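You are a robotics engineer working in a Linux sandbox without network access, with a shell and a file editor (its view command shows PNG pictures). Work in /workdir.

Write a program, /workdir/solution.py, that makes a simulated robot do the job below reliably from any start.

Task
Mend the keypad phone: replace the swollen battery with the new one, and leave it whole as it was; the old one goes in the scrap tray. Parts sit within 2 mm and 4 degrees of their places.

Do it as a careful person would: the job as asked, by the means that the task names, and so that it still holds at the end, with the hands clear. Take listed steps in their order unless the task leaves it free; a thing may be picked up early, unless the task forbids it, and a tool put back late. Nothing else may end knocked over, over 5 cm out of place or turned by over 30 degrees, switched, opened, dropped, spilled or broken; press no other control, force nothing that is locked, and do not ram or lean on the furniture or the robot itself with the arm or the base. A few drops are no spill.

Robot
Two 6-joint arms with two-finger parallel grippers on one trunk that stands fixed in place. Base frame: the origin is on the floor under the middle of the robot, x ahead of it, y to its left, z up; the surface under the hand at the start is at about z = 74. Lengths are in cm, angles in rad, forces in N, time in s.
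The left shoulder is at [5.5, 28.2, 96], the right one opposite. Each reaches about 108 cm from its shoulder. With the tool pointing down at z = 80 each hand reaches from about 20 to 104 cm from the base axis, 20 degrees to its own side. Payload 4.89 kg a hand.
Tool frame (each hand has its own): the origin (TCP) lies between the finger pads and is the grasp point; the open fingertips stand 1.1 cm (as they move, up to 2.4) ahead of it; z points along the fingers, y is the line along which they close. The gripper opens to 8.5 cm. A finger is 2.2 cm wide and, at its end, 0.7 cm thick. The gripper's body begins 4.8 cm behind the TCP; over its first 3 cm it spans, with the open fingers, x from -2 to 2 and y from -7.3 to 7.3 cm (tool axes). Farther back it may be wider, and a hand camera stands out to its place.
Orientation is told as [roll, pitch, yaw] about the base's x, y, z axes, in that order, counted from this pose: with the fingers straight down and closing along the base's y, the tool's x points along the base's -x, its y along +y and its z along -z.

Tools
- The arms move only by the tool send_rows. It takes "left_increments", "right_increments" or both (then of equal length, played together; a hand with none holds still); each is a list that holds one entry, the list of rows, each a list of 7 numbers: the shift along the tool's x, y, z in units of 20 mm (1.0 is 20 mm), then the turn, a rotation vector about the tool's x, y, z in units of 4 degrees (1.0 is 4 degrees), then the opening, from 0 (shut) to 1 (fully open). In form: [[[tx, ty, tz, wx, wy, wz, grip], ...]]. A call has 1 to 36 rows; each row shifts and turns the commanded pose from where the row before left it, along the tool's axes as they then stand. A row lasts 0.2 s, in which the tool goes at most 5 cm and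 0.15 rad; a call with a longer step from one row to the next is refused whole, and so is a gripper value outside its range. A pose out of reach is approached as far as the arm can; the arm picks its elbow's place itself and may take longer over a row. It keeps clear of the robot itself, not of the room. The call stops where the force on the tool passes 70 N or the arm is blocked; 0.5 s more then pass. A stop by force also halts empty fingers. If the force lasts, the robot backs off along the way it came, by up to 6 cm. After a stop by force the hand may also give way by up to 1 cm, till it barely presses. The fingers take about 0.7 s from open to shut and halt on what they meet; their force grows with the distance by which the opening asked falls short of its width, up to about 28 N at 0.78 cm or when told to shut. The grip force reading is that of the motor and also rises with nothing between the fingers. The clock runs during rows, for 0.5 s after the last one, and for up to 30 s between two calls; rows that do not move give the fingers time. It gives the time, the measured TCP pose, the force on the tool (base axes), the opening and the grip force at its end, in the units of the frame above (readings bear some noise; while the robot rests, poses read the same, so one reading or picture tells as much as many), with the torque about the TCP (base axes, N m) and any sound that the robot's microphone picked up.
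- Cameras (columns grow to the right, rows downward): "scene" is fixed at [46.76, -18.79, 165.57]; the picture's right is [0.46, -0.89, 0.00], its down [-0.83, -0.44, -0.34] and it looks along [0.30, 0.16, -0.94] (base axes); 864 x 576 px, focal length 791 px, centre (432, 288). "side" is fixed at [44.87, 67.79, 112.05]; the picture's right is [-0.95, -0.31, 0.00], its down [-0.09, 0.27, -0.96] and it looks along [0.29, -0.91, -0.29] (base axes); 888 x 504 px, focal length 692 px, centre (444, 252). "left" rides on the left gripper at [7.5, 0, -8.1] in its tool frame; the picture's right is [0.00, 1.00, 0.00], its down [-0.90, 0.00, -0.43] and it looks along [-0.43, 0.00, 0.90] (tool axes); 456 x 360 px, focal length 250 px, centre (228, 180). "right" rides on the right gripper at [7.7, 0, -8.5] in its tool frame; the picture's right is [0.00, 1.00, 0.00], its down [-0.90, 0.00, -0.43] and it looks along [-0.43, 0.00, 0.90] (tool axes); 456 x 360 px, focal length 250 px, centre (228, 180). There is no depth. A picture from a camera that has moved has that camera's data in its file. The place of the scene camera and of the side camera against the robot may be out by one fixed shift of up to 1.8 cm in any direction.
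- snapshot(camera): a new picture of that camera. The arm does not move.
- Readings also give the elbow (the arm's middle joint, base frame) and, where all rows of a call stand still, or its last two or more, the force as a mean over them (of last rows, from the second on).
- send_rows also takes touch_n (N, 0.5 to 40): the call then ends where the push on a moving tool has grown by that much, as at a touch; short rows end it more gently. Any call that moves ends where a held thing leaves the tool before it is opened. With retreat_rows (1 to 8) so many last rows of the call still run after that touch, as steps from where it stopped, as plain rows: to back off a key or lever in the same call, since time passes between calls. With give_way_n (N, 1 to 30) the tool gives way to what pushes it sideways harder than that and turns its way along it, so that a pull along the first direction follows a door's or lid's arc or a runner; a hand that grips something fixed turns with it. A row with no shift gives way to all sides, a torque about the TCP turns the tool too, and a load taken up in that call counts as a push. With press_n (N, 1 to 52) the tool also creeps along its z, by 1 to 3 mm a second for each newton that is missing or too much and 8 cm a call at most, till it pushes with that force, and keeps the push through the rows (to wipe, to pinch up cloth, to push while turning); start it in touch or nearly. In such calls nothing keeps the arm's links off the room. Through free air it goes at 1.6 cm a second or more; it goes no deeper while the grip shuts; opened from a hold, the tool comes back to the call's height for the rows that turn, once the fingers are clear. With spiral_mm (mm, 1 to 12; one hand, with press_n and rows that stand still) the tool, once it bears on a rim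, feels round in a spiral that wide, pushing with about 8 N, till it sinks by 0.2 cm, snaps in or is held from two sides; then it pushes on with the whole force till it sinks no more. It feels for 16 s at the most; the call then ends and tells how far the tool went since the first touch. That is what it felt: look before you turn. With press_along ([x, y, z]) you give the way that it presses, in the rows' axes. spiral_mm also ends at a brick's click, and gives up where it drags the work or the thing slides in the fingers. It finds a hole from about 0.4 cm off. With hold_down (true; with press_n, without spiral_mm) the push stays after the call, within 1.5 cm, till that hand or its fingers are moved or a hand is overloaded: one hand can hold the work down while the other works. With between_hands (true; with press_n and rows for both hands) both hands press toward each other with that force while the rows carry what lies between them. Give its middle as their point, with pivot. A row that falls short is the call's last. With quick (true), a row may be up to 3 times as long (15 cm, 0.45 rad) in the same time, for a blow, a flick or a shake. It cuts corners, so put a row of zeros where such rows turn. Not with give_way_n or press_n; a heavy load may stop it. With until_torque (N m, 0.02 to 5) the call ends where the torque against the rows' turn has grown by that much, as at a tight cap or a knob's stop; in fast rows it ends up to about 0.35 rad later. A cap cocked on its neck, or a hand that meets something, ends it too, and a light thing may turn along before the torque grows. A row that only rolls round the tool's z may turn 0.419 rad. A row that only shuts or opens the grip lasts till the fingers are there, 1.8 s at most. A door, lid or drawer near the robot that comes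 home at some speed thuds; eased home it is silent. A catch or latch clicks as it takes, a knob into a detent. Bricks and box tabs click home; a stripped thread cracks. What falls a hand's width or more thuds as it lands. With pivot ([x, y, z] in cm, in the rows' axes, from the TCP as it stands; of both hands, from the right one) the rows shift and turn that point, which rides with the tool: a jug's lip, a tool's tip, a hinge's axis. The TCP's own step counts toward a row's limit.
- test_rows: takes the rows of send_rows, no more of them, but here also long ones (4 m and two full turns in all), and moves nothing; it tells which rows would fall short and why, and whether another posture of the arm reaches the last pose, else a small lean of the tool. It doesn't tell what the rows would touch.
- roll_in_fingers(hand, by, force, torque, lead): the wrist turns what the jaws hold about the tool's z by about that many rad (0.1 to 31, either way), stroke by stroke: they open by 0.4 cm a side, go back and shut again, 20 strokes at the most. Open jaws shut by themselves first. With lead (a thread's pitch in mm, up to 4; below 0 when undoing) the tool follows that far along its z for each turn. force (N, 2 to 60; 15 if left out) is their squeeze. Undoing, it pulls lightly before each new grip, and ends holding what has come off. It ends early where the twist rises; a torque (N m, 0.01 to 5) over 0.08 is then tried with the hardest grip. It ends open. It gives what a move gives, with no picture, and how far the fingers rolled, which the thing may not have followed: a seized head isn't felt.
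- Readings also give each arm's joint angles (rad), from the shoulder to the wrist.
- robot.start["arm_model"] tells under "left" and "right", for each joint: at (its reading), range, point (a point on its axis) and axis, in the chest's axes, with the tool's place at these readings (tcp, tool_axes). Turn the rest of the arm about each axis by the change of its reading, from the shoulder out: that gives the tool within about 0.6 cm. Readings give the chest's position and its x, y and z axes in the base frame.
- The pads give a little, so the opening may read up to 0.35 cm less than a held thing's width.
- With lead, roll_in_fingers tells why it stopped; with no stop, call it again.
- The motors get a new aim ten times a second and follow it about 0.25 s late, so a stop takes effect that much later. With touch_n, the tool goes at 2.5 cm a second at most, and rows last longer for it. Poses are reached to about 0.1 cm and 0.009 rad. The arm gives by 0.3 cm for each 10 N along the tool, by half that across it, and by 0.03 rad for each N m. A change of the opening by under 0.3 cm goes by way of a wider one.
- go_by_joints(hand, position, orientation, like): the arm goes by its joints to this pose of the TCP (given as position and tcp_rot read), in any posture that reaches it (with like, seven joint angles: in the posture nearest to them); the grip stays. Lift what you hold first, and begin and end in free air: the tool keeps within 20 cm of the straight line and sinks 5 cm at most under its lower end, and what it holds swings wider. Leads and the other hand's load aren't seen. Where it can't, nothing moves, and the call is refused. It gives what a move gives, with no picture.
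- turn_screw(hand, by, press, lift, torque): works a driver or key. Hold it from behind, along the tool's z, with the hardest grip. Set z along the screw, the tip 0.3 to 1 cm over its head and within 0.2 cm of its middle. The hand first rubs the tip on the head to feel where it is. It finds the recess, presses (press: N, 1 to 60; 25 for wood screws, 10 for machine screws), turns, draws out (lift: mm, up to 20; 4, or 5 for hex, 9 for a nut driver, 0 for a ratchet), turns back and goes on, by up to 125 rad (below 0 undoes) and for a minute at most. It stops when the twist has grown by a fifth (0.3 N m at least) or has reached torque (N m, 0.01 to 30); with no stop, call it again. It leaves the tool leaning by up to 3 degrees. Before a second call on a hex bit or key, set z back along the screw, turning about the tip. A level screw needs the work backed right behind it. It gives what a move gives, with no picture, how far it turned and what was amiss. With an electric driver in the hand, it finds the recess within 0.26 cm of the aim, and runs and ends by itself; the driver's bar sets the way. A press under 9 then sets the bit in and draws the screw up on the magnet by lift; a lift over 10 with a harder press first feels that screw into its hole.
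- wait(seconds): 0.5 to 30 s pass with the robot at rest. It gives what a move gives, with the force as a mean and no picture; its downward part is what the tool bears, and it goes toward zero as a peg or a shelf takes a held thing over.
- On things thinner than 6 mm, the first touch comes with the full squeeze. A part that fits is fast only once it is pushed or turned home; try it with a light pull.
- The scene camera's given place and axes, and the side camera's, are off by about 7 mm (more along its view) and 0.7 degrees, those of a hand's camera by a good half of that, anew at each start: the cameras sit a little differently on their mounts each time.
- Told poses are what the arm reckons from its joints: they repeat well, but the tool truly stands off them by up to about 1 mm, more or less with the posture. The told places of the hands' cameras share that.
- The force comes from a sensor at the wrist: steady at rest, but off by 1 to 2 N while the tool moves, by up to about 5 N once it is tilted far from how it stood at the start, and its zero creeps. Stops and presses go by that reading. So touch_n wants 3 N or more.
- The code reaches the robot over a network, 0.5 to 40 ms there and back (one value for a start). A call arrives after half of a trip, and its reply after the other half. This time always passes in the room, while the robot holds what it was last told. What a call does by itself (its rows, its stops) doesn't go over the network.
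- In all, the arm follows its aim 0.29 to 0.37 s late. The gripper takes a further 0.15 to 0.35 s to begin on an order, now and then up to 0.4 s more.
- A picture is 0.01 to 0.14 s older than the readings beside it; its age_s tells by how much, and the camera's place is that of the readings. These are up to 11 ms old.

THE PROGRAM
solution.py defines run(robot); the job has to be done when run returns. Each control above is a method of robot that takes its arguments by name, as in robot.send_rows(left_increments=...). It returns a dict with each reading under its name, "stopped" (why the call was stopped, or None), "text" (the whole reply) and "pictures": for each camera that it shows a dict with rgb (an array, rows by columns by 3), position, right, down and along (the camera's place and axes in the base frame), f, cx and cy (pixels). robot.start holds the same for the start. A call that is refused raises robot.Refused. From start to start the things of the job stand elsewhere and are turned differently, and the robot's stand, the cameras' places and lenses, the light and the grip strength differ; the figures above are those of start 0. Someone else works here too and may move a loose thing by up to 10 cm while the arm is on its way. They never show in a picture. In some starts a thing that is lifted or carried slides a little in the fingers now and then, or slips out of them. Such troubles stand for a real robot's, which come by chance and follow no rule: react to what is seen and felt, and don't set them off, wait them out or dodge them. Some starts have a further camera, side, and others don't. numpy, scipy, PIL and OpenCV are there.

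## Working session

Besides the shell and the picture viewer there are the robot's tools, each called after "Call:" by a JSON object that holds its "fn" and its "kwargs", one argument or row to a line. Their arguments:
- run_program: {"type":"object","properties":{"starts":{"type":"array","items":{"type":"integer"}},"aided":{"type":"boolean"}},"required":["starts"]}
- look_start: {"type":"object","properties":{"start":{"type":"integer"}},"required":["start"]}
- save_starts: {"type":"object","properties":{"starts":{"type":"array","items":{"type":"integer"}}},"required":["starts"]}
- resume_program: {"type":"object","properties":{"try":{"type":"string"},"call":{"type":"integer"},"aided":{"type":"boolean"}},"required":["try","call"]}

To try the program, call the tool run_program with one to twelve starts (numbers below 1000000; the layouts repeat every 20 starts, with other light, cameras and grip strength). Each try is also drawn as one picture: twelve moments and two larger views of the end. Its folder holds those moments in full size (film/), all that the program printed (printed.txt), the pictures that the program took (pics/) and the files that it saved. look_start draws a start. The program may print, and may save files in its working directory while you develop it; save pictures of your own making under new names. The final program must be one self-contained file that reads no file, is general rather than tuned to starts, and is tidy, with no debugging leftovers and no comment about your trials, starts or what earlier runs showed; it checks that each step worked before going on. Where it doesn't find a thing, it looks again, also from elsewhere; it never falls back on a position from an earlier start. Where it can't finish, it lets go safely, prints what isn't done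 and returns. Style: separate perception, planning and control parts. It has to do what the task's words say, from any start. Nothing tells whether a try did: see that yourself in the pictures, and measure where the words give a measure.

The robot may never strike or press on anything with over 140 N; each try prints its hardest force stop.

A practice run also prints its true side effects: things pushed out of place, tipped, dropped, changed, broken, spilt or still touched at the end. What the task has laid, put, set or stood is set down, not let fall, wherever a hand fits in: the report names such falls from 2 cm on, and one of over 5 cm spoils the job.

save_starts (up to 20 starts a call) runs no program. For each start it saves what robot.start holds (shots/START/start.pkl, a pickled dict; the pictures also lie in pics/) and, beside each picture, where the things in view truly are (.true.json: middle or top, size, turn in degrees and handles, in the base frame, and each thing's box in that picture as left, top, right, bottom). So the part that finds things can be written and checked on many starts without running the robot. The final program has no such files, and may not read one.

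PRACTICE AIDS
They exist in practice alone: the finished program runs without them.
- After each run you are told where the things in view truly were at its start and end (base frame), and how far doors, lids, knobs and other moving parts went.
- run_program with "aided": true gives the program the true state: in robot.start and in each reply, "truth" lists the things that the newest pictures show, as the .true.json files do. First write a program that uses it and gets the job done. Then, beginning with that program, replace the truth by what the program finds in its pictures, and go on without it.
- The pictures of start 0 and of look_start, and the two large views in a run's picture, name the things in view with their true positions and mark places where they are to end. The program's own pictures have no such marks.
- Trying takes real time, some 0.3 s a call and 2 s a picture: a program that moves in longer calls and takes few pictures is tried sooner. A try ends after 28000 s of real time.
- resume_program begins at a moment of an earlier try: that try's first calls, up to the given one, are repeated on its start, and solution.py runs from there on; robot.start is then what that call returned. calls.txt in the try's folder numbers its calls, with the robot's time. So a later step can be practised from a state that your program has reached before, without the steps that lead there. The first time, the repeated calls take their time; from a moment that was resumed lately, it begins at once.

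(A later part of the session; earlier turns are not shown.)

```bash
cd /workdir && cat src/c_perception.py
```

```text
# ======================================================================================
# Perception
# ======================================================================================

# How each colour stands out from its surroundings, as weights on red, green and blue.
CONTRAST = {
    'dark': (-0.33, -0.33, -0.33), 'light': (0.33, 0.33, 0.33), 'yellow': (0.5, 0.5, -1.0),
    'orange': (1.0, -1.0, 0.0), 'red': (1.0, -1.0, 0.0), 'blue': (-1.0, 0.0, 1.0),
}


def ramp(values, low, high):
    return np.clip((values - low) / (high - low), 0.0, 1.0)


class View:
    """A picture, the camera that took it, and which of its pixels are blocked."""

    def __init__(self, picture, mount_error=np.zeros(6)):
        self.rgb = picture['rgb'].astype(np.float32)
        self.focal = picture['f']
        self.centre = np.array([picture['cx'], picture['cy']]) - 0.5
        axes = np.column_stack([picture['right'], picture['down'], picture['along']])
        self.told = Frame(picture['position'], Rotation.from_matrix(axes).as_matrix())
        self.clear = np.ones(self.rgb.shape[:2], np.float32)
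        self.remount(mount_error)
        self.balance(np.full(3, np.percentile(self.rgb, 70)))

    def remount(self, error):
        self.camera = self.told @ Frame(error[:3], turn(error[3:]))

    def project(self, points):
        local = (points - self.camera.position) @ self.camera.axes
        return self.centre + self.focal * local[..., :2] / np.maximum(local[..., 2:], 0.5)

    def sample(self, image, points):
        """The image's values at points of the room; 0 for those outside of the picture."""
        pixels = self.project(points).astype(np.float32)
        rows = pixels.reshape(-1, pixels.shape[-2], 2)
        values = [cv2.remap(image, chunk, None, cv2.INTER_LINEAR)
                  for chunk in np.array_split(rows, 1 + len(rows) // 30000)]
        return np.concatenate(values).reshape(pixels.shape[:-1] + image.shape[2:])

    def block(self, points):
        """Ignore whatever lies behind the convex body with these corners."""
        hull = cv2.convexHull(np.round(self.project(points)).astype(np.int32))
        cv2.fillConvexPoly(self.clear, hull, 0.0)

    def without(self, colour):
        """The same view with everything of one colour blocked."""
        other = copy.copy(self)
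        other.clear = self.clear * (1 - cv2.dilate(np.uint8(self.colours[colour] > 0.5), np.ones((5, 5))))
        return other

    def balance(self, mat_colour):
        """Scale the colours so that the mat is a neutral 1, and sort the pixels by colour."""
        self.image = (self.rgb / mat_colour).astype(np.float32)
        smooth = cv2.GaussianBlur(self.image, (0, 0), 0.7)
        hue, saturation, value = cv2.split(cv2.cvtColor(smooth, cv2.COLOR_RGB2HSV))

        def tint(middle, width, least):
            near = 1 - ramp(np.abs(wrap(hue - middle, 360)), width, width + 5)
            return near * ramp(saturation, least, least + 0.1) * ramp(value, 0.15, 0.25)

        self.colours = {
            'yellow': tint(47, 14, 0.3), 'orange': tint(18, 8, 0.35), 'red': tint(356, 10, 0.2),
            'blue': tint(215, 18, 0.3), 'stain': tint(42, 25, 0.0) * (1 - ramp(saturation, 0.4, 0.5)),
            'dark': 1 - ramp(value, 0.5, 0.62),
            'grey': (1 - ramp(saturation, 0.3, 0.4)) * ramp(value, 0.3, 0.4),
        }


class Mat:
    """The work mat: its extent and which of its cells are free."""

    CELL = 0.25
    CELLS = np.stack(np.meshgrid(np.arange(25.0, 105.0, CELL), np.arange(-55.0, 55.0, CELL),
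                                 [TABLE_HEIGHT], indexing='ij'), -1)[:, :, 0]

    def __init__(self, free):
        self.free = free
        self.low, self.high = self.CELLS[free].min(axis=0), self.CELLS[free].max(axis=0)

    @classmethod
    def find(cls, view):
        """The mat is the warmest of the large, plain, light areas of the table."""
        plan = view.sample(view.image * view.clear[..., None], cls.CELLS)
        logs = np.log(cv2.GaussianBlur(plan, (0, 0), 1.0) + 0.02)
        light = logs.mean(axis=2)
        warmth = cv2.GaussianBlur(logs[..., 0] - logs[..., 2], (0, 0), 1.0)
        slope = np.hypot(*np.gradient(light)) + np.hypot(*np.gradient(warmth))
        plain = (slope < 0.03) & (light > -0.7) & (np.abs(warmth) < 0.3)
        count, labels, stats, _ = cv2.connectedComponentsWithStats(np.uint8(plain), connectivity=4)
        large = [k for k in range(1, count) if stats[k, cv2.CC_STAT_AREA] * cls.CELL ** 2 > 450]
        if not large:
            return None
        best = max(large, key=lambda k: np.median(warmth[labels == k]))
        return cls(cv2.morphologyEx(np.uint8(labels == best), cv2.MORPH_CLOSE, np.ones((3, 3))) > 0)

    def points(self, spacing, margin=0.0):
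        """A grid of points over the mat and a margin around it."""
        xs, ys = (np.arange(self.low[k] - margin, self.high[k] + margin, spacing) for k in (0, 1))
        return grid(xs, ys, [TABLE_HEIGHT])

    def colour_in(self, view):
        """The mat's colour in a picture, or None where too little of it shows."""
        points = self.points(0.5, -1.0)
        colours = view.sample(view.rgb, points)[view.sample(view.clear, points) > 0.99]
        colours = colours[np.ptp(colours, axis=1) < 0.15 * colours.max(axis=1)]
        if len(colours) < 100:
            return None
        brightness = colours.sum(axis=1)
        return np.median(colours[brightness >= np.percentile(brightness, 40)], axis=0)


def colour_match(thing, view, poses):
    """For each pose (rows of x, y, z, yaw): the share of the thing's colour patches that
    agrees with the picture, and the share that can be seen at all."""
    cos, sin = np.cos(poses[:, 3:]), np.sin(poses[:, 3:])
    agreeing, seen = [], []
    for patch in thing.patches:
        colour = view.colours[patch.colour]
        image = np.dstack([(colour if patch.present else 1 - colour) * view.clear, view.clear])
        layers = []
        for x, y, z in (layer.T for layer in patch.layers):
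            turned = np.stack(np.broadcast_arrays(cos * x - sin * y, sin * x + cos * y, z), -1)
            layers.append(view.sample(image, poses[:, None, :3] + turned))
        shares = np.max(layers, axis=0).mean(axis=1)
        agreeing.append(shares[:, 0])
        seen.append(shares[:, 1])
    return np.mean(agreeing, axis=0), np.mean(seen, axis=0)


def match(thing, view, poses):
    """Improve the best of the poses by a narrowing random search; None if none fits."""
    random = np.random.default_rng(0)
    for spread in (0.5, 0.3, 0.2, 0.1, 0.05, 0.0):
        agreeing, seen = colour_match(thing, view, poses)
        order = np.argsort(0.6 * seen - agreeing)
        best, best_seen, best_agreeing = poses[order[:12]], seen[order[0]], agreeing[order[0]]
        steps = random.normal(size=(600, 4)) * spread * [1, 1, 0, 1.5 / thing.size[0]]
        poses = np.vstack([best, np.resize(best, steps.shape) + steps])
    if best_seen > 0.15 and best_agreeing > 0.75 * best_seen:
        return Frame.level(*best[0])
    return None


def pose_rows(pose):
    return np.array([[*pose.position, pose.yaw]])


def poses_anywhere(thing, view, mat, z):
    """Poses that put the thing's first patch on each place that has its colour."""
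    patch = thing.patches[0]
    anchor = patch.layers[0].mean(axis=0)
    places = mat.points(0.3, -1.0 if patch.colour == 'dark' else 5.0)
    places[:, 2] = z + anchor[2]
    places = places[view.sample(view.colours[patch.colour] * view.clear, places) > 0.5]
    places = places[::1 + len(places) // 700]
    return np.vstack([np.column_stack([places - turn(yaw * UP) @ anchor, np.full(len(places), yaw)])
                      for yaw in np.arange(-math.pi, math.pi, math.pi / 15)])


def edge_points(thing, view, pose):
    """The thing's edge points: where they are, where the foot of the wall below them is if
    that faces the camera, their outward ways and their contrasts."""
    eye = pose.inverse()(view.camera.position)
    rims, feet, outward, contrasts = [], [], [], []
    for edge in thing.edges:
        wall_shows = (eye - edge.points[0]) @ edge.outward > 0
        feet.append(edge.points - wall_shows * edge.wall * UP)
        rims.append(feet[-1] if edge.colour == 'dark' else edge.points)
        outward += [edge.outward] * len(edge.points)
        contrasts += [CONTRAST[edge.colour]] * len(edge.points)
    return np.vstack(rims), np.vstack(feet), np.array(outward), np.array(contrasts)


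def steepest_fall(view, points, outward, contrasts, reach):
    """How far outward of each point its colour ends (nan if it does not), and whether the
    point can be seen."""
    step = 0.025
    offsets = np.arange(-reach, reach + step / 2, step)
    lines = points[:, None] + outward[:, None] * offsets[:, None]
    inner, outer = (view.sample(view.image, lines + side * outward[:, None]) for side in (-0.06, 0.06))
    fall = cv2.GaussianBlur(np.einsum('nkc,nc->nk', inner - outer, contrasts), (0, 1), 1.5, sigmaY=0.01)
    visible = view.sample(view.clear, lines[:, np.abs(offsets) < reach / 2]).min(axis=1) > 0.99
    peak = 1 + np.argmax(fall[:, 1:-1], axis=1)
    before, top, after = (fall[np.arange(len(fall)), peak + k] for k in (-1, 0, 1))
    found = offsets[peak] + step * 0.5 * (before - after) / (before - 2 * top + after - 1e-9)
    return np.where(visible & (top > np.maximum(0.05, np.maximum(before, after))), found, np.nan), visible


Sighting = namedtuple('Sighting', 'view points outward pixels normals possible')


def sight_edges(thing, view, pose, reach):
    """Find each edge point in the picture, within `reach` of where the pose puts it.

    Depending on the light, a coloured wall stands out at its rim or at its foot.
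    """
    rims, feet, outward, contrasts = edge_points(thing, view, pose)
    (at_rim, _), (at_foot, visible) = (
        steepest_fall(view, pose(points), outward @ pose.axes.T, contrasts, reach) for points in (rims, feet))
    use_rim = np.isnan(at_foot) | (np.abs(at_rim) < np.abs(at_foot))
    found = np.where(use_rim, at_rim, at_foot)
    rows = visible & ~np.isnan(found)
    points, outward = np.where(use_rim[:, None], rims, feet)[rows], outward[rows]
    pixels = view.project(pose(points + outward * found[rows, None]))
    along = view.project(pose(points + 0.1 * np.cross(UP, outward))) - view.project(pose(points))
    normals = along[:, ::-1] * [1, -1] / np.linalg.norm(along, axis=1, keepdims=True)
    return Sighting(view, points, outward, pixels, normals, int(visible.sum()))


def edge_misses(sighting, pose):
    """The distance in pixels from each sighted edge point to where the pose puts it."""
    expected = sighting.view.project(pose(sighting.points))
    return ((expected - sighting.pixels) * sighting.normals).sum(axis=1)


# How far a fit may be expected to move a pose: shifts along, then turns about, its axes.
SLIDING = np.array([1.0, 1.0, 0.0, 0.0, 0.0, 0.3])
TUMBLING = np.array([1.0, 1.0, 1.0, 0.3, 0.3, 0.3])
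SLIPPING = np.array([1.0, 0.3, 0.5, 0.0, 0.1, 0.02])
MOUNT_PLAY = np.array([0.3, 0.3, 0.5, 0.01, 0.01, 0.01])
EDGE_TOLERANCE = 1.2
LEAST_LEANING = 0.08
LEANINGS = [(0.0, 0.0, 0.0)] + [tilt for angle in (0.25, -0.25, 0.55, -0.55)
                                for tilt in ((angle, 0.0, 0.0), (0.0, angle, 0.0))]

Fit = namedtuple('Fit', 'pose quality')


def nudged(pose, change):
    return pose @ Frame(change[:3], turn(change[3:]))


def fit_edges(thing, view, pose, freedom=SLIDING):
    """Fit a pose to the edges; its quality is the share of visible edge points that agree."""
    def misses(values):
        return np.concatenate([edge_misses(sighting, nudged(pose, values * freedom)), 0.3 * values])

    best = np.zeros(6)
    for reach, tolerance in ((0.45, 2.0), (0.3, 1.0), (0.2, 0.5), (0.2, 0.5)):
        sighting = sight_edges(thing, view, nudged(pose, best * freedom), reach)
        best = least_squares(misses, best, loss='cauchy', f_scale=tolerance, max_nfev=12).x
    hits = sighting.outward[np.abs(misses(best)[:-6]) < EDGE_TOLERANCE]
    pinned_down = np.abs(hits).sum(axis=0)[:2].min() >= 4
    return Fit(nudged(pose, best * freedom), pinned_down * len(hits) / max(1, sighting.possible))


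def fit_around(thing, view, pose, freedom=SLIDING):
    """Like fit_edges, but a poor fit is tried again from nearby: stripes fit fairly well one
    stripe off, and the foot of a wall can pass for its rim."""
    fits = [fit_edges(thing, view, pose, freedom)]
    if thing is COVER or thing is CLOSED_PHONE:
        shifts = [(-1.0, 0.0), (1.0, 0.0)]
    else:
        shifts = [(-0.35, 0.0), (0.35, 0.0), (0.0, -0.35), (0.0, 0.35)]
    if fits[0].quality < 0.95:
        fits += [fit_edges(thing, view, fits[0].pose @ Frame.level(*shift), freedom) for shift in shifts]
    return max(fits, key=lambda fit: fit.quality)


def fit_mount_error(thing, views, guess):
    """The camera's mounting error that makes views of one level thing agree, or None."""
    sightings = []
    for view in views:
        fit = fit_edges(thing, view, match(thing, view, pose_rows(guess)) or guess, TUMBLING)
        if fit.quality > 0.8:
            sightings.append(sight_edges(thing, view, fit.pose, 0.2))
    if len(sightings) < 3:
        return None

    def misses(values):
        for view in views:
            view.remount(values[6:] * MOUNT_PLAY)
        pose = nudged(guess, values[:6] * SLIDING)
        return np.concatenate([edge_misses(sighting, pose) for sighting in sightings] + [0.3 * values])

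    best = least_squares(misses, np.zeros(12), loss='soft_l1').x
    best = least_squares(misses, best, loss='cauchy', f_scale=0.5).x
    return best[6:] * MOUNT_PLAY if np.mean(np.abs(misses(best)) < EDGE_TOLERANCE) > 0.9 else None


def along_sight(thing, view, pose, z):
    """The level pose at another height whose top shows at the same place of the picture."""
    eye, top = view.camera.position, pose.position + thing.size[2] * UP
    moved = top + (top - eye) * (z - pose.z) / (top[2] - eye[2])
    return Frame.level(*moved[:2], z, pose.yaw)


def measure(thing, view, starts, supports):
    """The pose that a thing has near one of the starting poses, or None.

    It is taken to lie level at one of the heights that `supports` gives for its place,
    unless its edges clearly say otherwise.
    """
    rough = match(thing, view, starts) if len(starts) else None
    if rough is None:
        return None
    trials = [along_sight(thing, view, rough, z) for z in supports(rough)]
    if len(starts) == 1 and rough.distance(Frame.level(*starts[0])) < 2.5:
        trials.append(Frame.level(*starts[0]).at_height(trials[0].z))
    fits = []
    for trial in trials:
        fits.append(fit_around(thing, view, trial))
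        if fits[-1].quality > 0.85:
            return fits[-1].pose
    level = max(fits, key=lambda fit: fit.quality)
    is_loose = thing.name in LOOSE_PARTS
    free = fit_edges(thing, view, level.pose, TUMBLING)
    if is_loose and free.quality < 0.85:
        raised = along_sight(thing, view, rough, level.pose.z + 0.7)
        leaning = [raised @ Frame(np.zeros(3), turn(tilt)) for tilt in LEANINGS]
        free = max([free] + [fit_edges(thing, view, start, TUMBLING) for start in leaning],
                   key=lambda fit: fit.quality)
    if free.quality < max(0.65 if thing is OLD_BATTERY else 0.75, level.quality + 0.1):
        return level.pose if level.quality > 0.6 else None
    if free.pose.tilt < LEAST_LEANING and abs(free.pose.z - level.pose.z) < (0.4 if is_loose else 1.2):
        return along_sight(thing, view, free.pose, level.pose.z)
    return free.pose if is_loose else None


def facing_like(thing, pose, guess):
    """Of the two poses that a symmetric thing can be said to have, the one nearer the guess."""
    if thing.symmetric and abs(wrap(pose.yaw - guess.yaw)) > math.pi / 2:
        return pose @ Frame.level(yaw=math.pi)
    return pose


def find(thing, view, guess, supports, mat=None):
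    """Look for a thing near the guess and then, if a mat is given, anywhere on that."""
    if thing is OPEN_PHONE or thing is COVER:
        view = view.without('orange')
    if guess.tilt > LEAST_LEANING:
        fit = fit_edges(thing, view, guess, TUMBLING)
        if fit.quality > 0.75 and fit.pose.tilt > LEAST_LEANING:
            return fit.pose
    pose = measure(thing, view, pose_rows(guess), supports)
    if pose is None and mat is not None:
        pose = measure(thing, view, poses_anywhere(thing, view, mat, guess.z), supports)
    return pose and facing_like(thing, pose, guess)


def find_held(thing, view, guess):
    """Where a thing lies in the fingers, in which it may have slid; None if it is not seen."""
    fit = fit_around(thing, view, guess)
    if fit.quality < 0.85:
        rough = match(thing, view, pose_rows(guess)) or guess
        slid = max((fit_edges(thing, view, start, SLIPPING) for start in (guess, rough)),
                   key=lambda option: option.quality)
        if slid.quality > fit.quality + 0.1:
            fit = slid
    return fit.pose if fit.quality > 0.6 else None
```

```bash
cd /workdir && cat src/d_planning.py src/e_control.py
```

```text
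# ======================================================================================
# Planning
# ======================================================================================

# How a thing is taken: the hand's heading against the thing's length, the openings to come
# with and to shut to, the height of the fingertips over its underside, the widths that mean
# "held", and how far off its middle the fingers may sit.
Grip = namedtuple('Grip', 'heading opening shut_to tip_height widths leeway')

COVER_GRIP = Grip(math.pi, 7.0, 0.0, 0.25, (5.1, 5.7), 2.5)
SHALLOW_COVER_GRIP = COVER_GRIP._replace(tip_height=0.65)
BATTERY_BY_SIDES = Grip(math.pi, 5.0, 0.0, 0.14, (3.3, 3.9), 2.2)
BATTERY_BY_ENDS = Grip(-math.pi / 2, 6.6, 0.0, 0.1, (5.3, 5.9), 1.4)
# Fingers that shut fully on the soft seal can get caught in it.
SEAL_BY_SIDES = Grip(math.pi, 5.5, 3.0, 0.12, (2.5, 4.5), 2.6)
SEAL_BY_ENDS = Grip(-math.pi / 2, 7.4, 4.5, 0.12, (4.0, 6.5), 1.2)
# Held this lightly by its ends, the seal leaves the battery behind.
LIGHT_SEAL_GRIP = Grip(-math.pi / 2, 7.5, 6.16, -0.9, (6.0, 6.5), 0.0)

# The grips for each part, the usual one first.
GRIPS = {COVER.name: [COVER_GRIP, SHALLOW_COVER_GRIP],
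         SEAL.name: [SEAL_BY_SIDES, SEAL_BY_ENDS],
         NEW_BATTERY.name: [BATTERY_BY_SIDES, BATTERY_BY_ENDS],
         OLD_BATTERY.name: [BATTERY_BY_ENDS, BATTERY_BY_SIDES]}

# A grip, the width at which the fingers will stop, and the hand's pose then.
Grasp = namedtuple('Grasp', 'grip width hand')

# How far the seal keeps the fingers short of the opening asked, without and with a battery in it.
EMPTY_SEAL_SPRING, FILLED_SEAL_SPRING = 0.1, 0.8

IN_PHONE = Frame.level(z=BAY_FLOOR)
ACROSS_PHONE = Frame.level(z=BAY_FLOOR + BAY_RIM, yaw=-math.pi / 2)
ACROSS_COVER = Frame.level(z=COVER_SIZE[2], yaw=-math.pi / 2)

LOOK_HEIGHT = 7.0
CARRY_HEIGHT = 2.9
HELPER_LEAN = 0.5
PRESS_OPENING = 5.3
SHUT_OPENING = 0.3

# For each arm: the upright axis that it swings about, the heading in the middle of its
# wrist's range, and where its hand waits.
ARM_AXIS = {'left': np.array([6.0, 42.0]), 'right': np.array([6.0, -42.0])}
MIDDLE_HEADING = {'left': -0.45, 'right': 0.45}
WAITING_PLACE = {'left': (45.0, 52.0, 102.0), 'right': (50.0, -42.0, 102.0)}


def hand_pose(position, heading):
    """The hand with its fingers down; its camera looks along the heading."""
    return Frame(position, turn(heading * UP) @ FINGERS_DOWN)


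def heading_of(hand):
    return wrap(hand.yaw + math.pi)


def overreach(side, positions):
    """How far places lie beyond the reach of a hand whose fingers point down."""
    limit = np.interp(positions[..., 2], [81.0, 106.0], [90.0, 83.0])
    return np.linalg.norm(positions[..., :2] - ARM_AXIS[side], axis=-1) - limit


def within_reach(side, pose):
    inward = np.append(ARM_AXIS[side] - pose.position[:2], 0.0)
    return pose.shifted(max(0.0, overreach(side, pose.position)) * inward / np.linalg.norm(inward))


def grasps_on(thing, pose, heading, is_filled=False):
    """The ways to take a thing, the usual one first, for a hand that has this heading."""
    def turning(hand):
        return abs(wrap(heading_of(hand) - heading)) + 0.2 * abs(heading_of(hand))

    grasps = []
    for share in (0.0, 0.5, -0.5, 1.0, -1.0):
        for grip in GRIPS[thing.name]:
            shut = np.mean(grip.widths)
            if thing is SEAL:
                shut = grip.shut_to + (FILLED_SEAL_SPRING if is_filled else EMPTY_SEAL_SPRING)
            height = (grip.tip_height + fingertip_reach(shut)) * UP
            hand = min((pose @ hand_pose(height, grip.heading + half) for half in (0.0, math.pi)), key=turning)
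            grasps.append(Grasp(grip, shut, hand @ Frame.level(share * grip.leeway)))
    return grasps


def is_alike(grasp, other):
    return (grasp.grip is other.grip and grasp.hand.distance(other.hand) < 0.8
            and abs(wrap(grasp.hand.yaw - other.hand.yaw, math.pi)) < 0.3)


def viewpoint(thing, pose, table):
    """From here the hand camera sees the thing as it will be grasped."""
    heading = pose.yaw + GRIPS.get(thing.name, [COVER_GRIP])[0].heading
    if thing is OLD_BATTERY or thing is TRAY:
        heading = MIDDLE_HEADING['right'] + wrap(heading - MIDDLE_HEADING['right'], math.pi)
    return hand_pose([*pose.position[:2], table + LOOK_HEIGHT], heading)


def calibration_viewpoints(phone, table):
    """Poses that see the phone from several sides, heights and offsets."""
    toward_robot = -phone.axes[:, 1] * np.sign(phone.axes[0, 1])
    middle, heading = phone.at_height(table).position, phone.yaw + math.pi
    return [hand_pose(middle + 10 * UP + 7 * toward_robot - 3 * phone.axes[:, 0], heading),
            hand_pose(middle + 11 * UP - 2 * phone.axes[:, 0], heading - 2.3),
            hand_pose(middle + 8 * UP - phone.axes[:, 0], heading - 1.3)]


def search_viewpoints(mat, around):
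    """Wider and wider views: first around the last known place, then all over the mat."""
    z = TABLE_HEIGHT + 20
    low, high = mat.low + [12, 8, 0], mat.high - [6, 8, 0]
    if around is not None:
        for ahead, heading in ((3.0, 0.0), (11.0, 0.0), (0.0, 1.3)):
            x, y, _ = np.clip(around.position + [ahead, 0, 0], low, high)
            yield hand_pose([x, y, z], heading)
    for heading in (0.0, 0.9):
        for x in np.linspace(low[0], high[0], 3):
            for y in (0.8 * high[1] + 0.2 * low[1], 0.2 * high[1] + 0.8 * low[1]):
                yield hand_pose([x, y, z], heading)


def low_search_viewpoints(mat, around, heading, z):
    """Views around the last known place for a hand that has to stay low over the mat."""
    for ahead, aside in ((10, 0), (10, -7), (3, -8), (-4, -6), (-4, 6), (3, 8), (10, 7)):
        place = around.position + turn(heading * UP) @ [ahead, aside, 0.0]
        x, y, _ = np.clip(place, mat.low + [-3, 0, 0], mat.high - [5, 3, 0])
        yield hand_pose([x, y, z], heading)


def outside_by(thing, pose, points):
    """How far the points lie outside of the thing's outline; negative inside."""
    corners = body_corners(thing)[:, :2]
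    local = pose.inverse()(points)[..., :2]
    return np.maximum(corners.min(axis=0) - local, local - corners.max(axis=0)).max(axis=-1)


def underside(thing, pose):
    length, width, _ = thing.size
    return pose(grid(np.linspace(*span(length), 7), np.linspace(*span(width), 5), [0.0]))


def gap_between(thing, pose, other, other_pose):
    return outside_by(thing, pose, underside(other, other_pose)).min()


def fingertips(grasp):
    """Points that outline the ends of both fingers as they come down, still open."""
    inner, outer = grasp.grip.opening / 2, grasp.grip.opening / 2 + 0.8
    ys = (-outer, -inner, inner, outer)
    return grasp.hand(grid(np.linspace(-1.1, 1.1, 5), ys, [fingertip_reach(grasp.width)]))


def room_around(points, pose, obstacles):
    """How far points near a part at this pose stay from the obstacles that rise above them.

    What the part lies on is no obstacle, but the tray's wall is one from within, too.
    """
    gaps = [10.0]
    for obstacle, place in obstacles:
        outside = outside_by(obstacle, place, points[points[:, 2] < place.z + obstacle.size[2] - 0.2])
        if outside_by(obstacle, place, pose.position) > 0:
            gaps.extend(outside)
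        elif obstacle is TRAY:
            gaps.extend(-outside - 0.8)
    return min(gaps)


def slide_for_room(part, pose, grasp, obstacles, toward):
    """A short slide that makes room for a grasp and pushes the part into nothing."""
    body, fingers = underside(part, pose), fingertips(grasp)
    least = min(0.0, room_around(body, pose, obstacles)) - 0.15

    def merit(shift):
        is_jammed = any(room_around(body + share * shift, pose, obstacles) < least
                        for share in (0.3, 0.6, 1.0))
        return (min(room_around(fingers + shift, pose, obstacles), 1.2) - 10 * is_jammed
                - 0.1 * np.linalg.norm(shift) - 0.03 * pose.shifted(shift).distance(toward))

    return max((turn(angle * UP) @ [length, 0.0, 0.0] for length in (1.5, 2.5, 3.5)
                for angle in np.arange(0.0, 2 * math.pi, math.pi / 8)), key=merit)


def parking_place(thing, mat, phone, obstacles, sides):
    """A free place near the phone, in reach of these arms, for a thing and the fingers around it."""
    free = mat.free.copy()
    for obstacle, pose in obstacles:
        free &= outside_by(obstacle, pose, Mat.CELLS) > 0.5
    room = cv2.distanceTransform(np.uint8(free), cv2.DIST_L2, 5) * Mat.CELL
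    footprint = grid(np.linspace(*span(thing.size[0] + 1.6), 9), np.linspace(*span(thing.size[1] + 3.8), 7), [0.0])
    places = mat.points(1.0)
    places = places[np.all([overreach(side, places) < -3.0 for side in sides], axis=0)]
    options = []
    for askew in np.radians([0, 25, -25, 50, -50]):
        yaw = phone.yaw + askew
        points = places[:, None] + footprint @ turn(yaw * UP).T
        cells = np.round((points - Mat.CELLS[0, 0]) / Mat.CELL).astype(int)
        clearance = room[np.clip(cells[..., 0], 0, len(room) - 1),
                         np.clip(cells[..., 1], 0, room.shape[1] - 1)].min(axis=1)
        merit = (np.minimum(clearance, 2.0) - 0.8 * abs(askew)
                 - 0.05 * np.linalg.norm(places - phone.position, axis=1) - 10 * (clearance == 0))
        best = np.argmax(merit)
        options.append((merit[best], Frame.level(*places[best, :2], phone.z, yaw)))
    return max(options, key=lambda option: option[0])[1]


def hold_down_pose(phone, mat):
    """The helper's fingertips on the phone's head, the hand leaning away from the cover.

    It swings aside where it would reach the leaflet that stands behind the mat.
    """
    head = phone([np.mean(HEAD_X) + 0.25, 0.0, PHONE_TOP])
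    outward = wrap(phone.yaw + math.pi)
    for swing in np.radians([0, 10, 20, 30, 40]):
        lean = outward + swing
        camera_x = head[0] + 14.3 * math.cos(lean) + 3.0 * abs(math.sin(lean))
        if camera_x < mat.high[0] + 3.0 and lean > 0.85:
            break
    axes = turn((lean - math.pi) * UP) @ turn([0.0, -HELPER_LEAN, 0.0]) @ FINGERS_DOWN
    head = head - 0.4 * swing * phone.axes[:, 0]
    return Frame(head - fingertip_reach(0.0) * axes[:, 2] + 1.1 * math.sin(HELPER_LEAN) * UP, axes)


def press_pose(top, tray):
    """One fingertip on this pose, the other beside the phone: on the robot's side if it can."""
    across = top.axes[:, 1] * -np.sign(top.axes[0, 1])
    half = PRESS_OPENING / 2 + 0.35
    if tray is not None and outside_by(TRAY, tray, top.position + 2 * half * across) < 1.8:
        across = -across
    position = top.position + half * across + fingertip_reach(PRESS_OPENING) * UP
    return hand_pose(position, top.yaw + math.pi)


def lies_askew(pose):
    """Whether a thing was measured in free space, not lying level on a known support."""
    return pose.tilt > 0.001


def lies_across(seal, phone):
    """Whether both ends of the seal stand out over the phone's sides."""
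    offset = (phone @ ACROSS_PHONE).inverse() @ seal
    return (abs(offset.position[0]) < 0.4 and abs(offset.position[1]) < 2.0
            and abs(wrap(offset.yaw, math.pi)) < 0.15 and seal.tilt < 0.1)


def sits_in(pose, place, slack):
    return (pose.distance(place) < slack and abs(wrap(pose.yaw - place.yaw)) < 0.3 * slack
            and abs(pose.z - place.z) < 0.5 and pose.tilt < 0.1)


# ======================================================================================
# Control
# ======================================================================================

# Lengths of a row, which lasts 0.2 s.
FAST, STEADY, SLOW, CREEP = 4.0, 2.0, 0.4, 0.1
TURN_PER_ROW = 0.14
TOUCH = 3.5
STIFFNESS = 24.0


class Setback(Exception):
    """Something did not go as planned; the step has to look afresh."""


class Arm:
    """One arm, moved to absolute poses by rows of increments."""

    def __init__(self, robot, side):
        self.robot, self.side = robot, side
        self.listen()
        self.read(robot.start)
        self.aim = self.pose
        self.opening = FULLY_OPEN
        self.mount_error = np.zeros(6)

    def listen(self):
        """From now on, gather the sounds that come up while this arm moves."""
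        self.heard = ''

    def read(self, reply):
        rotation = Rotation.from_euler('xyz', reply[self.side + '_tcp_rot']).as_matrix()
        self.pose = Frame(reply[self.side + '_position'], rotation @ FINGERS_DOWN)
        self.width = reply[self.side + '_grip_width']
        self.is_squeezing = reply[self.side + '_grip_force'] > 0.8
        self.heard += ' '.join(line for line in reply['text'].splitlines() if 'heard' in line)

    def rows(self, start, end, step):
        """Rows along a straight line. The wrist turns the way that its range allows."""
        headings = [wrap(heading_of(pose) - MIDDLE_HEADING[self.side]) for pose in (start, end)]
        if abs(headings[1] - headings[0]) > 2.5:
            half_turn = turn((headings[1] - headings[0]) / 2 * UP)
            middle = Frame((start.position + end.position) / 2, half_turn @ start.axes)
            return self.rows(start, middle, step) + self.rows(middle, end, step)
        shift, rotation = end.position - start.position, turn_vector(start.axes.T @ end.axes)
        count = max(1, math.ceil(np.linalg.norm(shift) / step - 0.01),
                    math.ceil(np.linalg.norm(rotation) / TURN_PER_ROW))
        return [[*(shift @ start.axes @ turn(rotation * k / count) / count / 2.0),
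                 *(rotation / count / math.radians(4.0))] for k in range(count)]

    def send(self, rows, **options):
        """Play rows; True if they ran to their end."""
        rows = [[*map(float, row), min(1.0, self.opening / FULLY_OPEN)] for row in rows]
        for first in range(0, len(rows), 36):
            increments = {self.side + '_increments': [rows[first:first + 36]]}
            reply = self.robot.send_rows(**increments, **options)
            self.read(reply)
            if reply['stopped']:
                self.aim = self.pose
                return False
        return True

    def move(self, *legs, opening=None, rest=0, **options):
        """Go through legs of (pose, row length); False if the move was stopped on the way."""
        if opening is not None:
            self.opening = opening
        rows = []
        for target, step in legs:
            rows += self.rows(self.aim, target, step)
            self.aim = target
        if not self.send(rows + [[0.0] * 6] * rest, **options):
            return False
        miss = self.aim.inverse() @ self.pose
        if np.linalg.norm(miss.position) > 1.0 or np.linalg.norm(turn_vector(miss.axes)) > 0.1:
            self.aim = self.pose
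            raise Setback(f'the {self.side} arm fell short of a pose')
        self.aim = self.aim @ Frame(0.4 * miss.position, turn(0.4 * turn_vector(miss.axes)))
        return True

    def travel(self, target, opening=None):
        """Go to a pose through free air, rising first if the hand is low."""
        legs = [(target, FAST)]
        safe = min(target.z, TABLE_HEIGHT + LOOK_HEIGHT - 0.5)
        if self.aim.z < safe - 0.3:
            legs.insert(0, (self.aim.at_height(safe), STEADY))
        if not self.move(*legs, opening=opening, rest=1):
            raise Setback(f'the {self.side} arm was stopped on its way')

    def stand_aside(self):
        self.travel(hand_pose(WAITING_PLACE[self.side], 0.0))

    @property
    def is_aside(self):
        return np.linalg.norm(self.aim.position - WAITING_PLACE[self.side]) < 1.0

    def set_opening(self, opening):
        self.opening = opening
        self.send([[0.0] * 6])

    def feel_down(self, target, overshoot, approach=0.5, opening=None):
        """Come down on a pose gently. Gives the height over it of the touch, or None."""
        legs = [(target.shifted(-overshoot * UP), CREEP)]
        if self.aim.z > target.z + approach + 0.1:
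            legs.insert(0, (target.shifted(approach * UP), SLOW))
        if self.move(*legs, opening=opening, touch_n=TOUCH):
            return None
        return self.pose.z - target.z

    def bear_down(self, force):
        """Aim below a touch, so that the springy arm keeps up a push."""
        start, self.aim = self.aim, self.aim.shifted(-force / STIFFNESS * UP)
        self.send(self.rows(start, self.aim, 2 * CREEP))

    def back_off(self, distance, opening):
        """Draw the hand back along its fingers, out of any push that it keeps up."""
        self.opening = opening
        self.send(self.rows(self.aim, self.aim @ Frame.level(z=-distance), STEADY) + [[0.0] * 6])
        self.aim = self.pose
```

```bash
cd /workdir && sed -n 1,330p src/f_job.py
```

```text
# ======================================================================================
# The job
# ======================================================================================

ROUNDS = 16


class Unfinished(Exception):
    """The job cannot go on."""


# A load, its pose in the hand, and whether it was taken level and in the usual way.
Held = namedtuple('Held', 'thing in_hand grip is_square')


class Workbench:
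    """The two hands, the hand camera and what is known of the things on the mat."""

    def __init__(self, robot):
        self.robot = robot
        self.hand, self.helper = Arm(robot, 'right'), Arm(robot, 'left')
        self.table = TABLE_HEIGHT
        self.mat = None
        self.poses = {}
        self.held = None
        self.view = None
        self.missed = []

    # ---- Looking ---------------------------------------------------------------------

    def balanced(self, view):
        colour = None if self.mat is None else self.mat.colour_in(view)
        if colour is not None:
            view.balance(colour)
        return view

    def look(self):
        """A picture of the hand camera. What the hand holds is measured, then masked."""
        side = self.hand.side
        view = View(self.robot.snapshot(camera=side)['pictures'][side], self.hand.mount_error)
        for hull in finger_hulls(self.hand.width):
            view.block(self.hand.pose(hull))
        self.view = self.balanced(view)
        if self.held:
            thing, in_hand = self.held.thing, self.held.in_hand
            if thing is SEAL:
                thing = seal_of_width(self.hand.width)
            pose = None if thing is OLD_BATTERY else find_held(thing, view, self.hand.pose @ in_hand)
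            if pose is not None:
                in_hand = self.hand.pose.inverse() @ pose
                self.held = self.held._replace(in_hand=in_hand)
            view.block((self.hand.pose @ in_hand)(body_corners(thing, 0.3)))
        return view

    def see(self, thing, view, anywhere=True):
        """Find a thing in a picture and remember where it is; None if it does not show."""
        guess = self.poses.get(thing.name) or Frame.level(z=self.supports(thing, Frame.level())[0])
        pose = find(thing, view, guess, lambda place: self.supports(thing, place),
                    self.mat if anywhere else None)
        if pose is not None:
            self.poses[thing.name] = pose
        return pose

    def mask(self, thing):
        """Keep a thing that lies on another out of that one's measurement."""
        self.view.block(self.poses[thing.name](body_corners(thing, 0.15)))

    def search(self, thing):
        """Look around for a thing; a load is kept low for that, or else set down first."""
        around = self.poses.get(thing.name)
        if self.held:
            heading = heading_of(self.hand.aim)
            for pose in low_search_viewpoints(self.mat, around, heading, self.carry_height()):
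                self.go(pose)
                if self.see(thing, self.look()) is not None:
                    return
            self.let_go()
            self.search(thing)
            raise Setback(f'the {thing.name} had to be searched for')
        for pose in search_viewpoints(self.mat, around):
            self.go(pose)
            if self.see(thing, self.look()) is not None:
                return
        raise Unfinished(f'the {thing.name} is nowhere to be seen')

    def inspect(self, thing, viewpoint_for=None):
        """Look at a thing from close by, following it if it is not where it was.

        If it keeps failing to show, as under glare, the hand steps a little aside.
        """
        if thing.name not in self.poses:
            self.search(thing)
        steps_aside = [(0.0, 0.0), (0.0, 0.0), (2.5, 1.5), (-2.5, -1.5), (0.0, 0.0)]
        for _ in range(4):
            guess = self.poses[thing.name]
            hand = viewpoint_for(guess) if viewpoint_for else viewpoint(thing, guess, self.table)
            self.go(hand @ Frame.level(*steps_aside[0]))
            pose = self.see(thing, self.look())
            if pose is None:
                steps_aside.pop(0)
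                self.search(thing)
            elif pose.distance(guess) < 1.2 and abs(wrap(pose.yaw - guess.yaw)) < 0.2:
                return pose
        raise Setback(f'the {thing.name} could not be measured')

    def supports(self, thing, place):
        """The heights at which a thing at this place may lie, the likeliest first."""
        heights = []
        if thing is NEW_BATTERY and PEDESTAL.name not in self.poses:
            heights.append(self.table + PEDESTAL_HEIGHT)
        for base, height in ((COVER, COVER_SIZE[2]), (OPEN_PHONE, BAY_FLOOR), (TRAY, TRAY_FLOOR),
                             (PEDESTAL, PEDESTAL_HEIGHT)):
            known = self.poses.get(base.name)
            if thing.name in LOOSE_PARTS and base is not thing and known is not None:
                if outside_by(base, known, place.position) < 0:
                    is_askew = place.distance(known) > 0.6 or abs(wrap(place.yaw - known.yaw, math.pi)) > 0.2
                    heights.append(known.z + height + BAY_RIM * (base is OPEN_PHONE and is_askew))
        return heights + [self.table]

    # ---- Handling --------------------------------------------------------------------

    def go(self, pose):
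        """Move the hand as near as it reaches: open if it is empty, else minding its load."""
        pose = within_reach(self.hand.side, pose)
        if not self.held:
            self.hand.travel(pose, FULLY_OPEN)
            return
        legs = [(pose, STEADY)]
        clear = self.carry_height()
        if self.hand.aim.z < clear - 0.2:
            legs.insert(0, (self.hand.aim.at_height(clear), 1.0))
        self.check_hold(self.hand.move(*legs, rest=1))

    def carry_height(self):
        """The TCP's height at which load and fingertips just clear everything on the mat.

        A load that was taken askew may hang lower than it is thought to.
        """
        aim, (thing, in_hand, _, is_square) = self.hand.aim, self.held
        hanging = aim.z - (aim @ in_hand)(body_corners(thing))[:, 2].min()
        fingers = fingertip_reach(self.hand.width) + 0.5 * self.hand.width * math.sin(aim.tilt)
        return self.table + CARRY_HEIGHT + max(hanging, fingers - 0.15) + 1.0 * (not is_square)

    def grips(self, grip):
        """Whether the fingers hold something. A soft thing's push can dip for a moment."""
        for _ in range(3):
            if self.hand.is_squeezing and grip.widths[0] < self.hand.width < grip.widths[1]:
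                return True
            self.hand.set_opening(grip.shut_to)
        return False

    def check_hold(self, arrived=True):
        thing, in_hand, grip, _ = self.held
        if not arrived:
            self.hand.set_opening(grip.shut_to)
        if not self.grips(grip):
            self.held = None
            self.poses[thing.name] = (self.hand.pose @ in_hand).levelled(self.table + 0.5)
            raise Setback(f'the {thing.name} slipped from the fingers')
        if not arrived:
            raise Setback(f'the hand was stopped while it carried the {thing.name}')

    def known(self, *things):
        return [(thing, self.poses[thing.name]) for thing in things if thing.name in self.poses]

    def free_place(self, part, others=(NEW_BATTERY, TRAY)):
        obstacles = self.known(*(thing for thing in (OPEN_PHONE, *others) if thing is not part))
        phone = self.poses[OPEN_PHONE.name].levelled(self.table)
        return parking_place(part, self.mat, phone, obstacles, {'right', self.hand.side})

    def obstacles(self):
        phone = self.poses[OPEN_PHONE.name]
        return [(PHONE_BAY, phone), (PHONE_HEAD, phone @ Frame.level(np.mean(HEAD_X))),
                *self.known(TRAY, PEDESTAL, COVER, SEAL, NEW_BATTERY)]

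    def choose(self, part, grasps):
        """The first grasp that has room and has not just failed; with none, slide the part.

        The seal is never slid, because a fingertip on its top gets caught in it.
        """
        pose = self.poses[part.name]
        rooms = [room_around(fingertips(grasp), pose, self.obstacles()) for grasp in grasps]
        for grasp, room in zip(grasps, rooms):
            if room > 0.1 and not any(is_alike(grasp, other) for other in self.missed):
                return grasp
        self.missed.clear()
        if part is SEAL:
            return grasps[np.argmax(rooms)]
        self.mask(part)
        for thing in (OPEN_PHONE, TRAY):
            self.see(thing, self.view)
        self.slide(part, slide_for_room(part, pose, grasps[0], self.obstacles(), self.free_place(part)))
        raise Setback(f'the fingers had no room around the {part.name}')

    def slide(self, part, shift):
        """Draw a part over the mat under the shut fingertips."""
        pose = self.poses[part.name]
        top = hand_pose(pose(part.size[2] * UP) + fingertip_reach(0.0) * UP, heading_of(self.hand.aim))
        self.hand.travel(top.at_height(self.table + LOOK_HEIGHT), SHUT_OPENING)
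        if self.hand.feel_down(top, 1.0, 1.0) is not None:
            self.hand.bear_down(5.0)
            self.hand.move((self.hand.aim.shifted(shift), SLOW), touch_n=20.0)
            self.poses[part.name] = pose.shifted(0.8 * shift)

    def grasps(self, part, is_filled=False):
        return grasps_on(part, self.poses[part.name], heading_of(self.hand.aim), is_filled)

    def take(self, part, is_filled=False):
        """Take a part that has just been inspected, in whatever way there is room for."""
        grasps = self.grasps(part, is_filled)
        grasp = self.choose(part, grasps)
        self.shut_on(part, grasp, grasp is grasps[0])
        if part is NEW_BATTERY:
            pose = self.poses[part.name]
            self.poses.setdefault(PEDESTAL.name, pose.levelled(pose.z - PEDESTAL_HEIGHT))

    def shut_on(self, part, grasp, is_usual=True):
        """Carry out a grasp. The height of a part that lies askew is less sure, so the fingers
        then go deeper; not so for the seal, which would catch what lies under it."""
        pose, (grip, width, target) = self.poses[part.name], grasp
        deepest = target @ Frame.level(z=0.6 * (lies_askew(pose) and part is not SEAL))
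        above = target @ Frame.level(z=target.z - self.hand.aim.z)
        if not self.hand.move((above, SLOW), (deepest, SLOW), opening=grip.opening, touch_n=TOUCH):
            if self.hand.pose.z > target.z + 0.3:
                self.missed.append(grasp)
                raise Setback(f'a finger met something beside the {part.name}')
            growth = fingertip_reach(width) - fingertip_reach(grip.opening)
            self.hand.move((self.hand.aim.shifted((growth + 0.05) * UP), SLOW))
        self.hand.set_opening(grip.shut_to)
        if not self.grips(grip):
            self.missed.append(grasp)
            raise Setback(f'the fingers did not shut on the {part.name}')
        self.missed.clear()
        offset = (self.hand.pose.inverse() @ pose).position * [1, 0, 1]
        in_hand = Frame(offset, target.axes.T @ pose.axes)
        self.held = Held(part, in_hand, grip, is_usual and not lies_askew(pose))

    def holds_empty_seal(self):
        spring = self.hand.width - self.held.grip.shut_to
        return self.held.thing is SEAL and spring < (EMPTY_SEAL_SPRING + FILLED_SEAL_SPRING) / 2

    def over(self, place):
        """The hand's pose that brings the load to this place."""
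        return place @ self.held.in_hand.inverse()

    def peek(self, thing, place_on, reach):
        """With the load in hand, look past it at the thing that it is to go on."""
        def viewpoint_for(pose):
            hand = self.over(place_on(pose))
            heading = heading_of(hand)
            ahead = reach * np.array([math.cos(heading), math.sin(heading), 0.0])
            return hand_pose(hand.position + ahead, heading).at_height(self.carry_height())
        return self.inspect(thing, viewpoint_for)

    def lower(self, place, approach=0.5):
        """Lower the load onto a place; gives the height over it at which it came to rest."""
        target = self.over(place)
        self.go(target.at_height(max(self.carry_height(), target.z + approach)))
        height = self.hand.feel_down(target, 0.5, approach)
        self.check_hold()
        return -0.5 if height is None else height

    def release(self):
        """Open the fingers; a squashed seal needs them wide apart to spring free."""
        thing, in_hand, grip, _ = self.held
        pose = self.hand.pose @ in_hand
        self.poses[thing.name] = pose.levelled(self.supports(thing, pose)[0])
        self.hand.set_opening(FULLY_OPEN if self.holds_empty_seal() else grip.opening)
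        self.held = None
        self.hand.move((self.hand.aim.at_height(self.table + LOOK_HEIGHT), STEADY))

    def send_helper_aside(self):
        if not self.helper.is_aside:
            self.helper.back_off(10.0, 1.0)
            self.helper.stand_aside()

    def swap_hands(self):
        self.let_go()
        self.hand.stand_aside()
        self.hand, self.helper = self.helper, self.hand

    def let_go(self):
        """Set down whatever is held where it is, and lift both hands off the work."""
        if self.held:
            self.hand.feel_down(self.hand.aim.at_height(self.table + 2.0), 0.0)
            self.release()
        elif self.hand.aim.z < self.table + LOOK_HEIGHT - 0.5:
            if self.hand.is_squeezing and self.hand.width > 1.0:
                self.hand.set_opening(min(FULLY_OPEN, self.hand.width + 2.5))
            self.hand.move((self.hand.aim.at_height(self.table + LOOK_HEIGHT), STEADY))
        self.send_helper_aside()


class Repair(Workbench):
    """The steps of the repair. Each looks first, and returns True once it sees its work done."""

    def __init__(self, robot):
        super().__init__(robot)
        self.fast = {COVER.name, SEAL.name}
        self.seal_is_empty = False

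    def steps(self):
        return [('finding the things on the mat', self.survey),
                ('calibrating the hand camera', self.calibrate),
                ('taking the back cover off', self.take_cover_off),
                ('loosening the seal', self.loosen_seal),
                ('taking the seal off the old battery', lambda: self.free_battery(OLD_BATTERY)),
                ('putting the old battery in the scrap tray', self.scrap_old_battery),
                ('fitting the new battery', lambda: self.fit(NEW_BATTERY)),
                ('fitting the seal', lambda: self.fit(SEAL)),
                ('fitting the back cover', lambda: self.fit(COVER))]

    def survey(self):
        """Find the mat with the scene camera, map it from above and feel its height."""
        self.helper.stand_aside()
        self.mat = Mat.find(View(self.robot.snapshot(camera='scene')['pictures']['scene']))
        if self.mat is None:
            self.go(hand_pose([58.0, 0.0, 108.0], 0.0))
        else:
            middle = (self.mat.low + self.mat.high) / 2
            self.go(hand_pose([self.mat.low[0] + 11.0, middle[1], 106.0], 0.0))
        view = self.look()
        mapped = Mat.find(view)
        if mapped is not None and (self.mat is None or mapped.free.sum() > 0.8 * self.mat.free.sum()):
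            self.mat = mapped
        if self.mat is None:
            raise Setback('the mat does not show')
        for thing in (CLOSED_PHONE, NEW_BATTERY, TRAY):
            self.see(thing, self.balanced(view))
        if CLOSED_PHONE.name not in self.poses:
```

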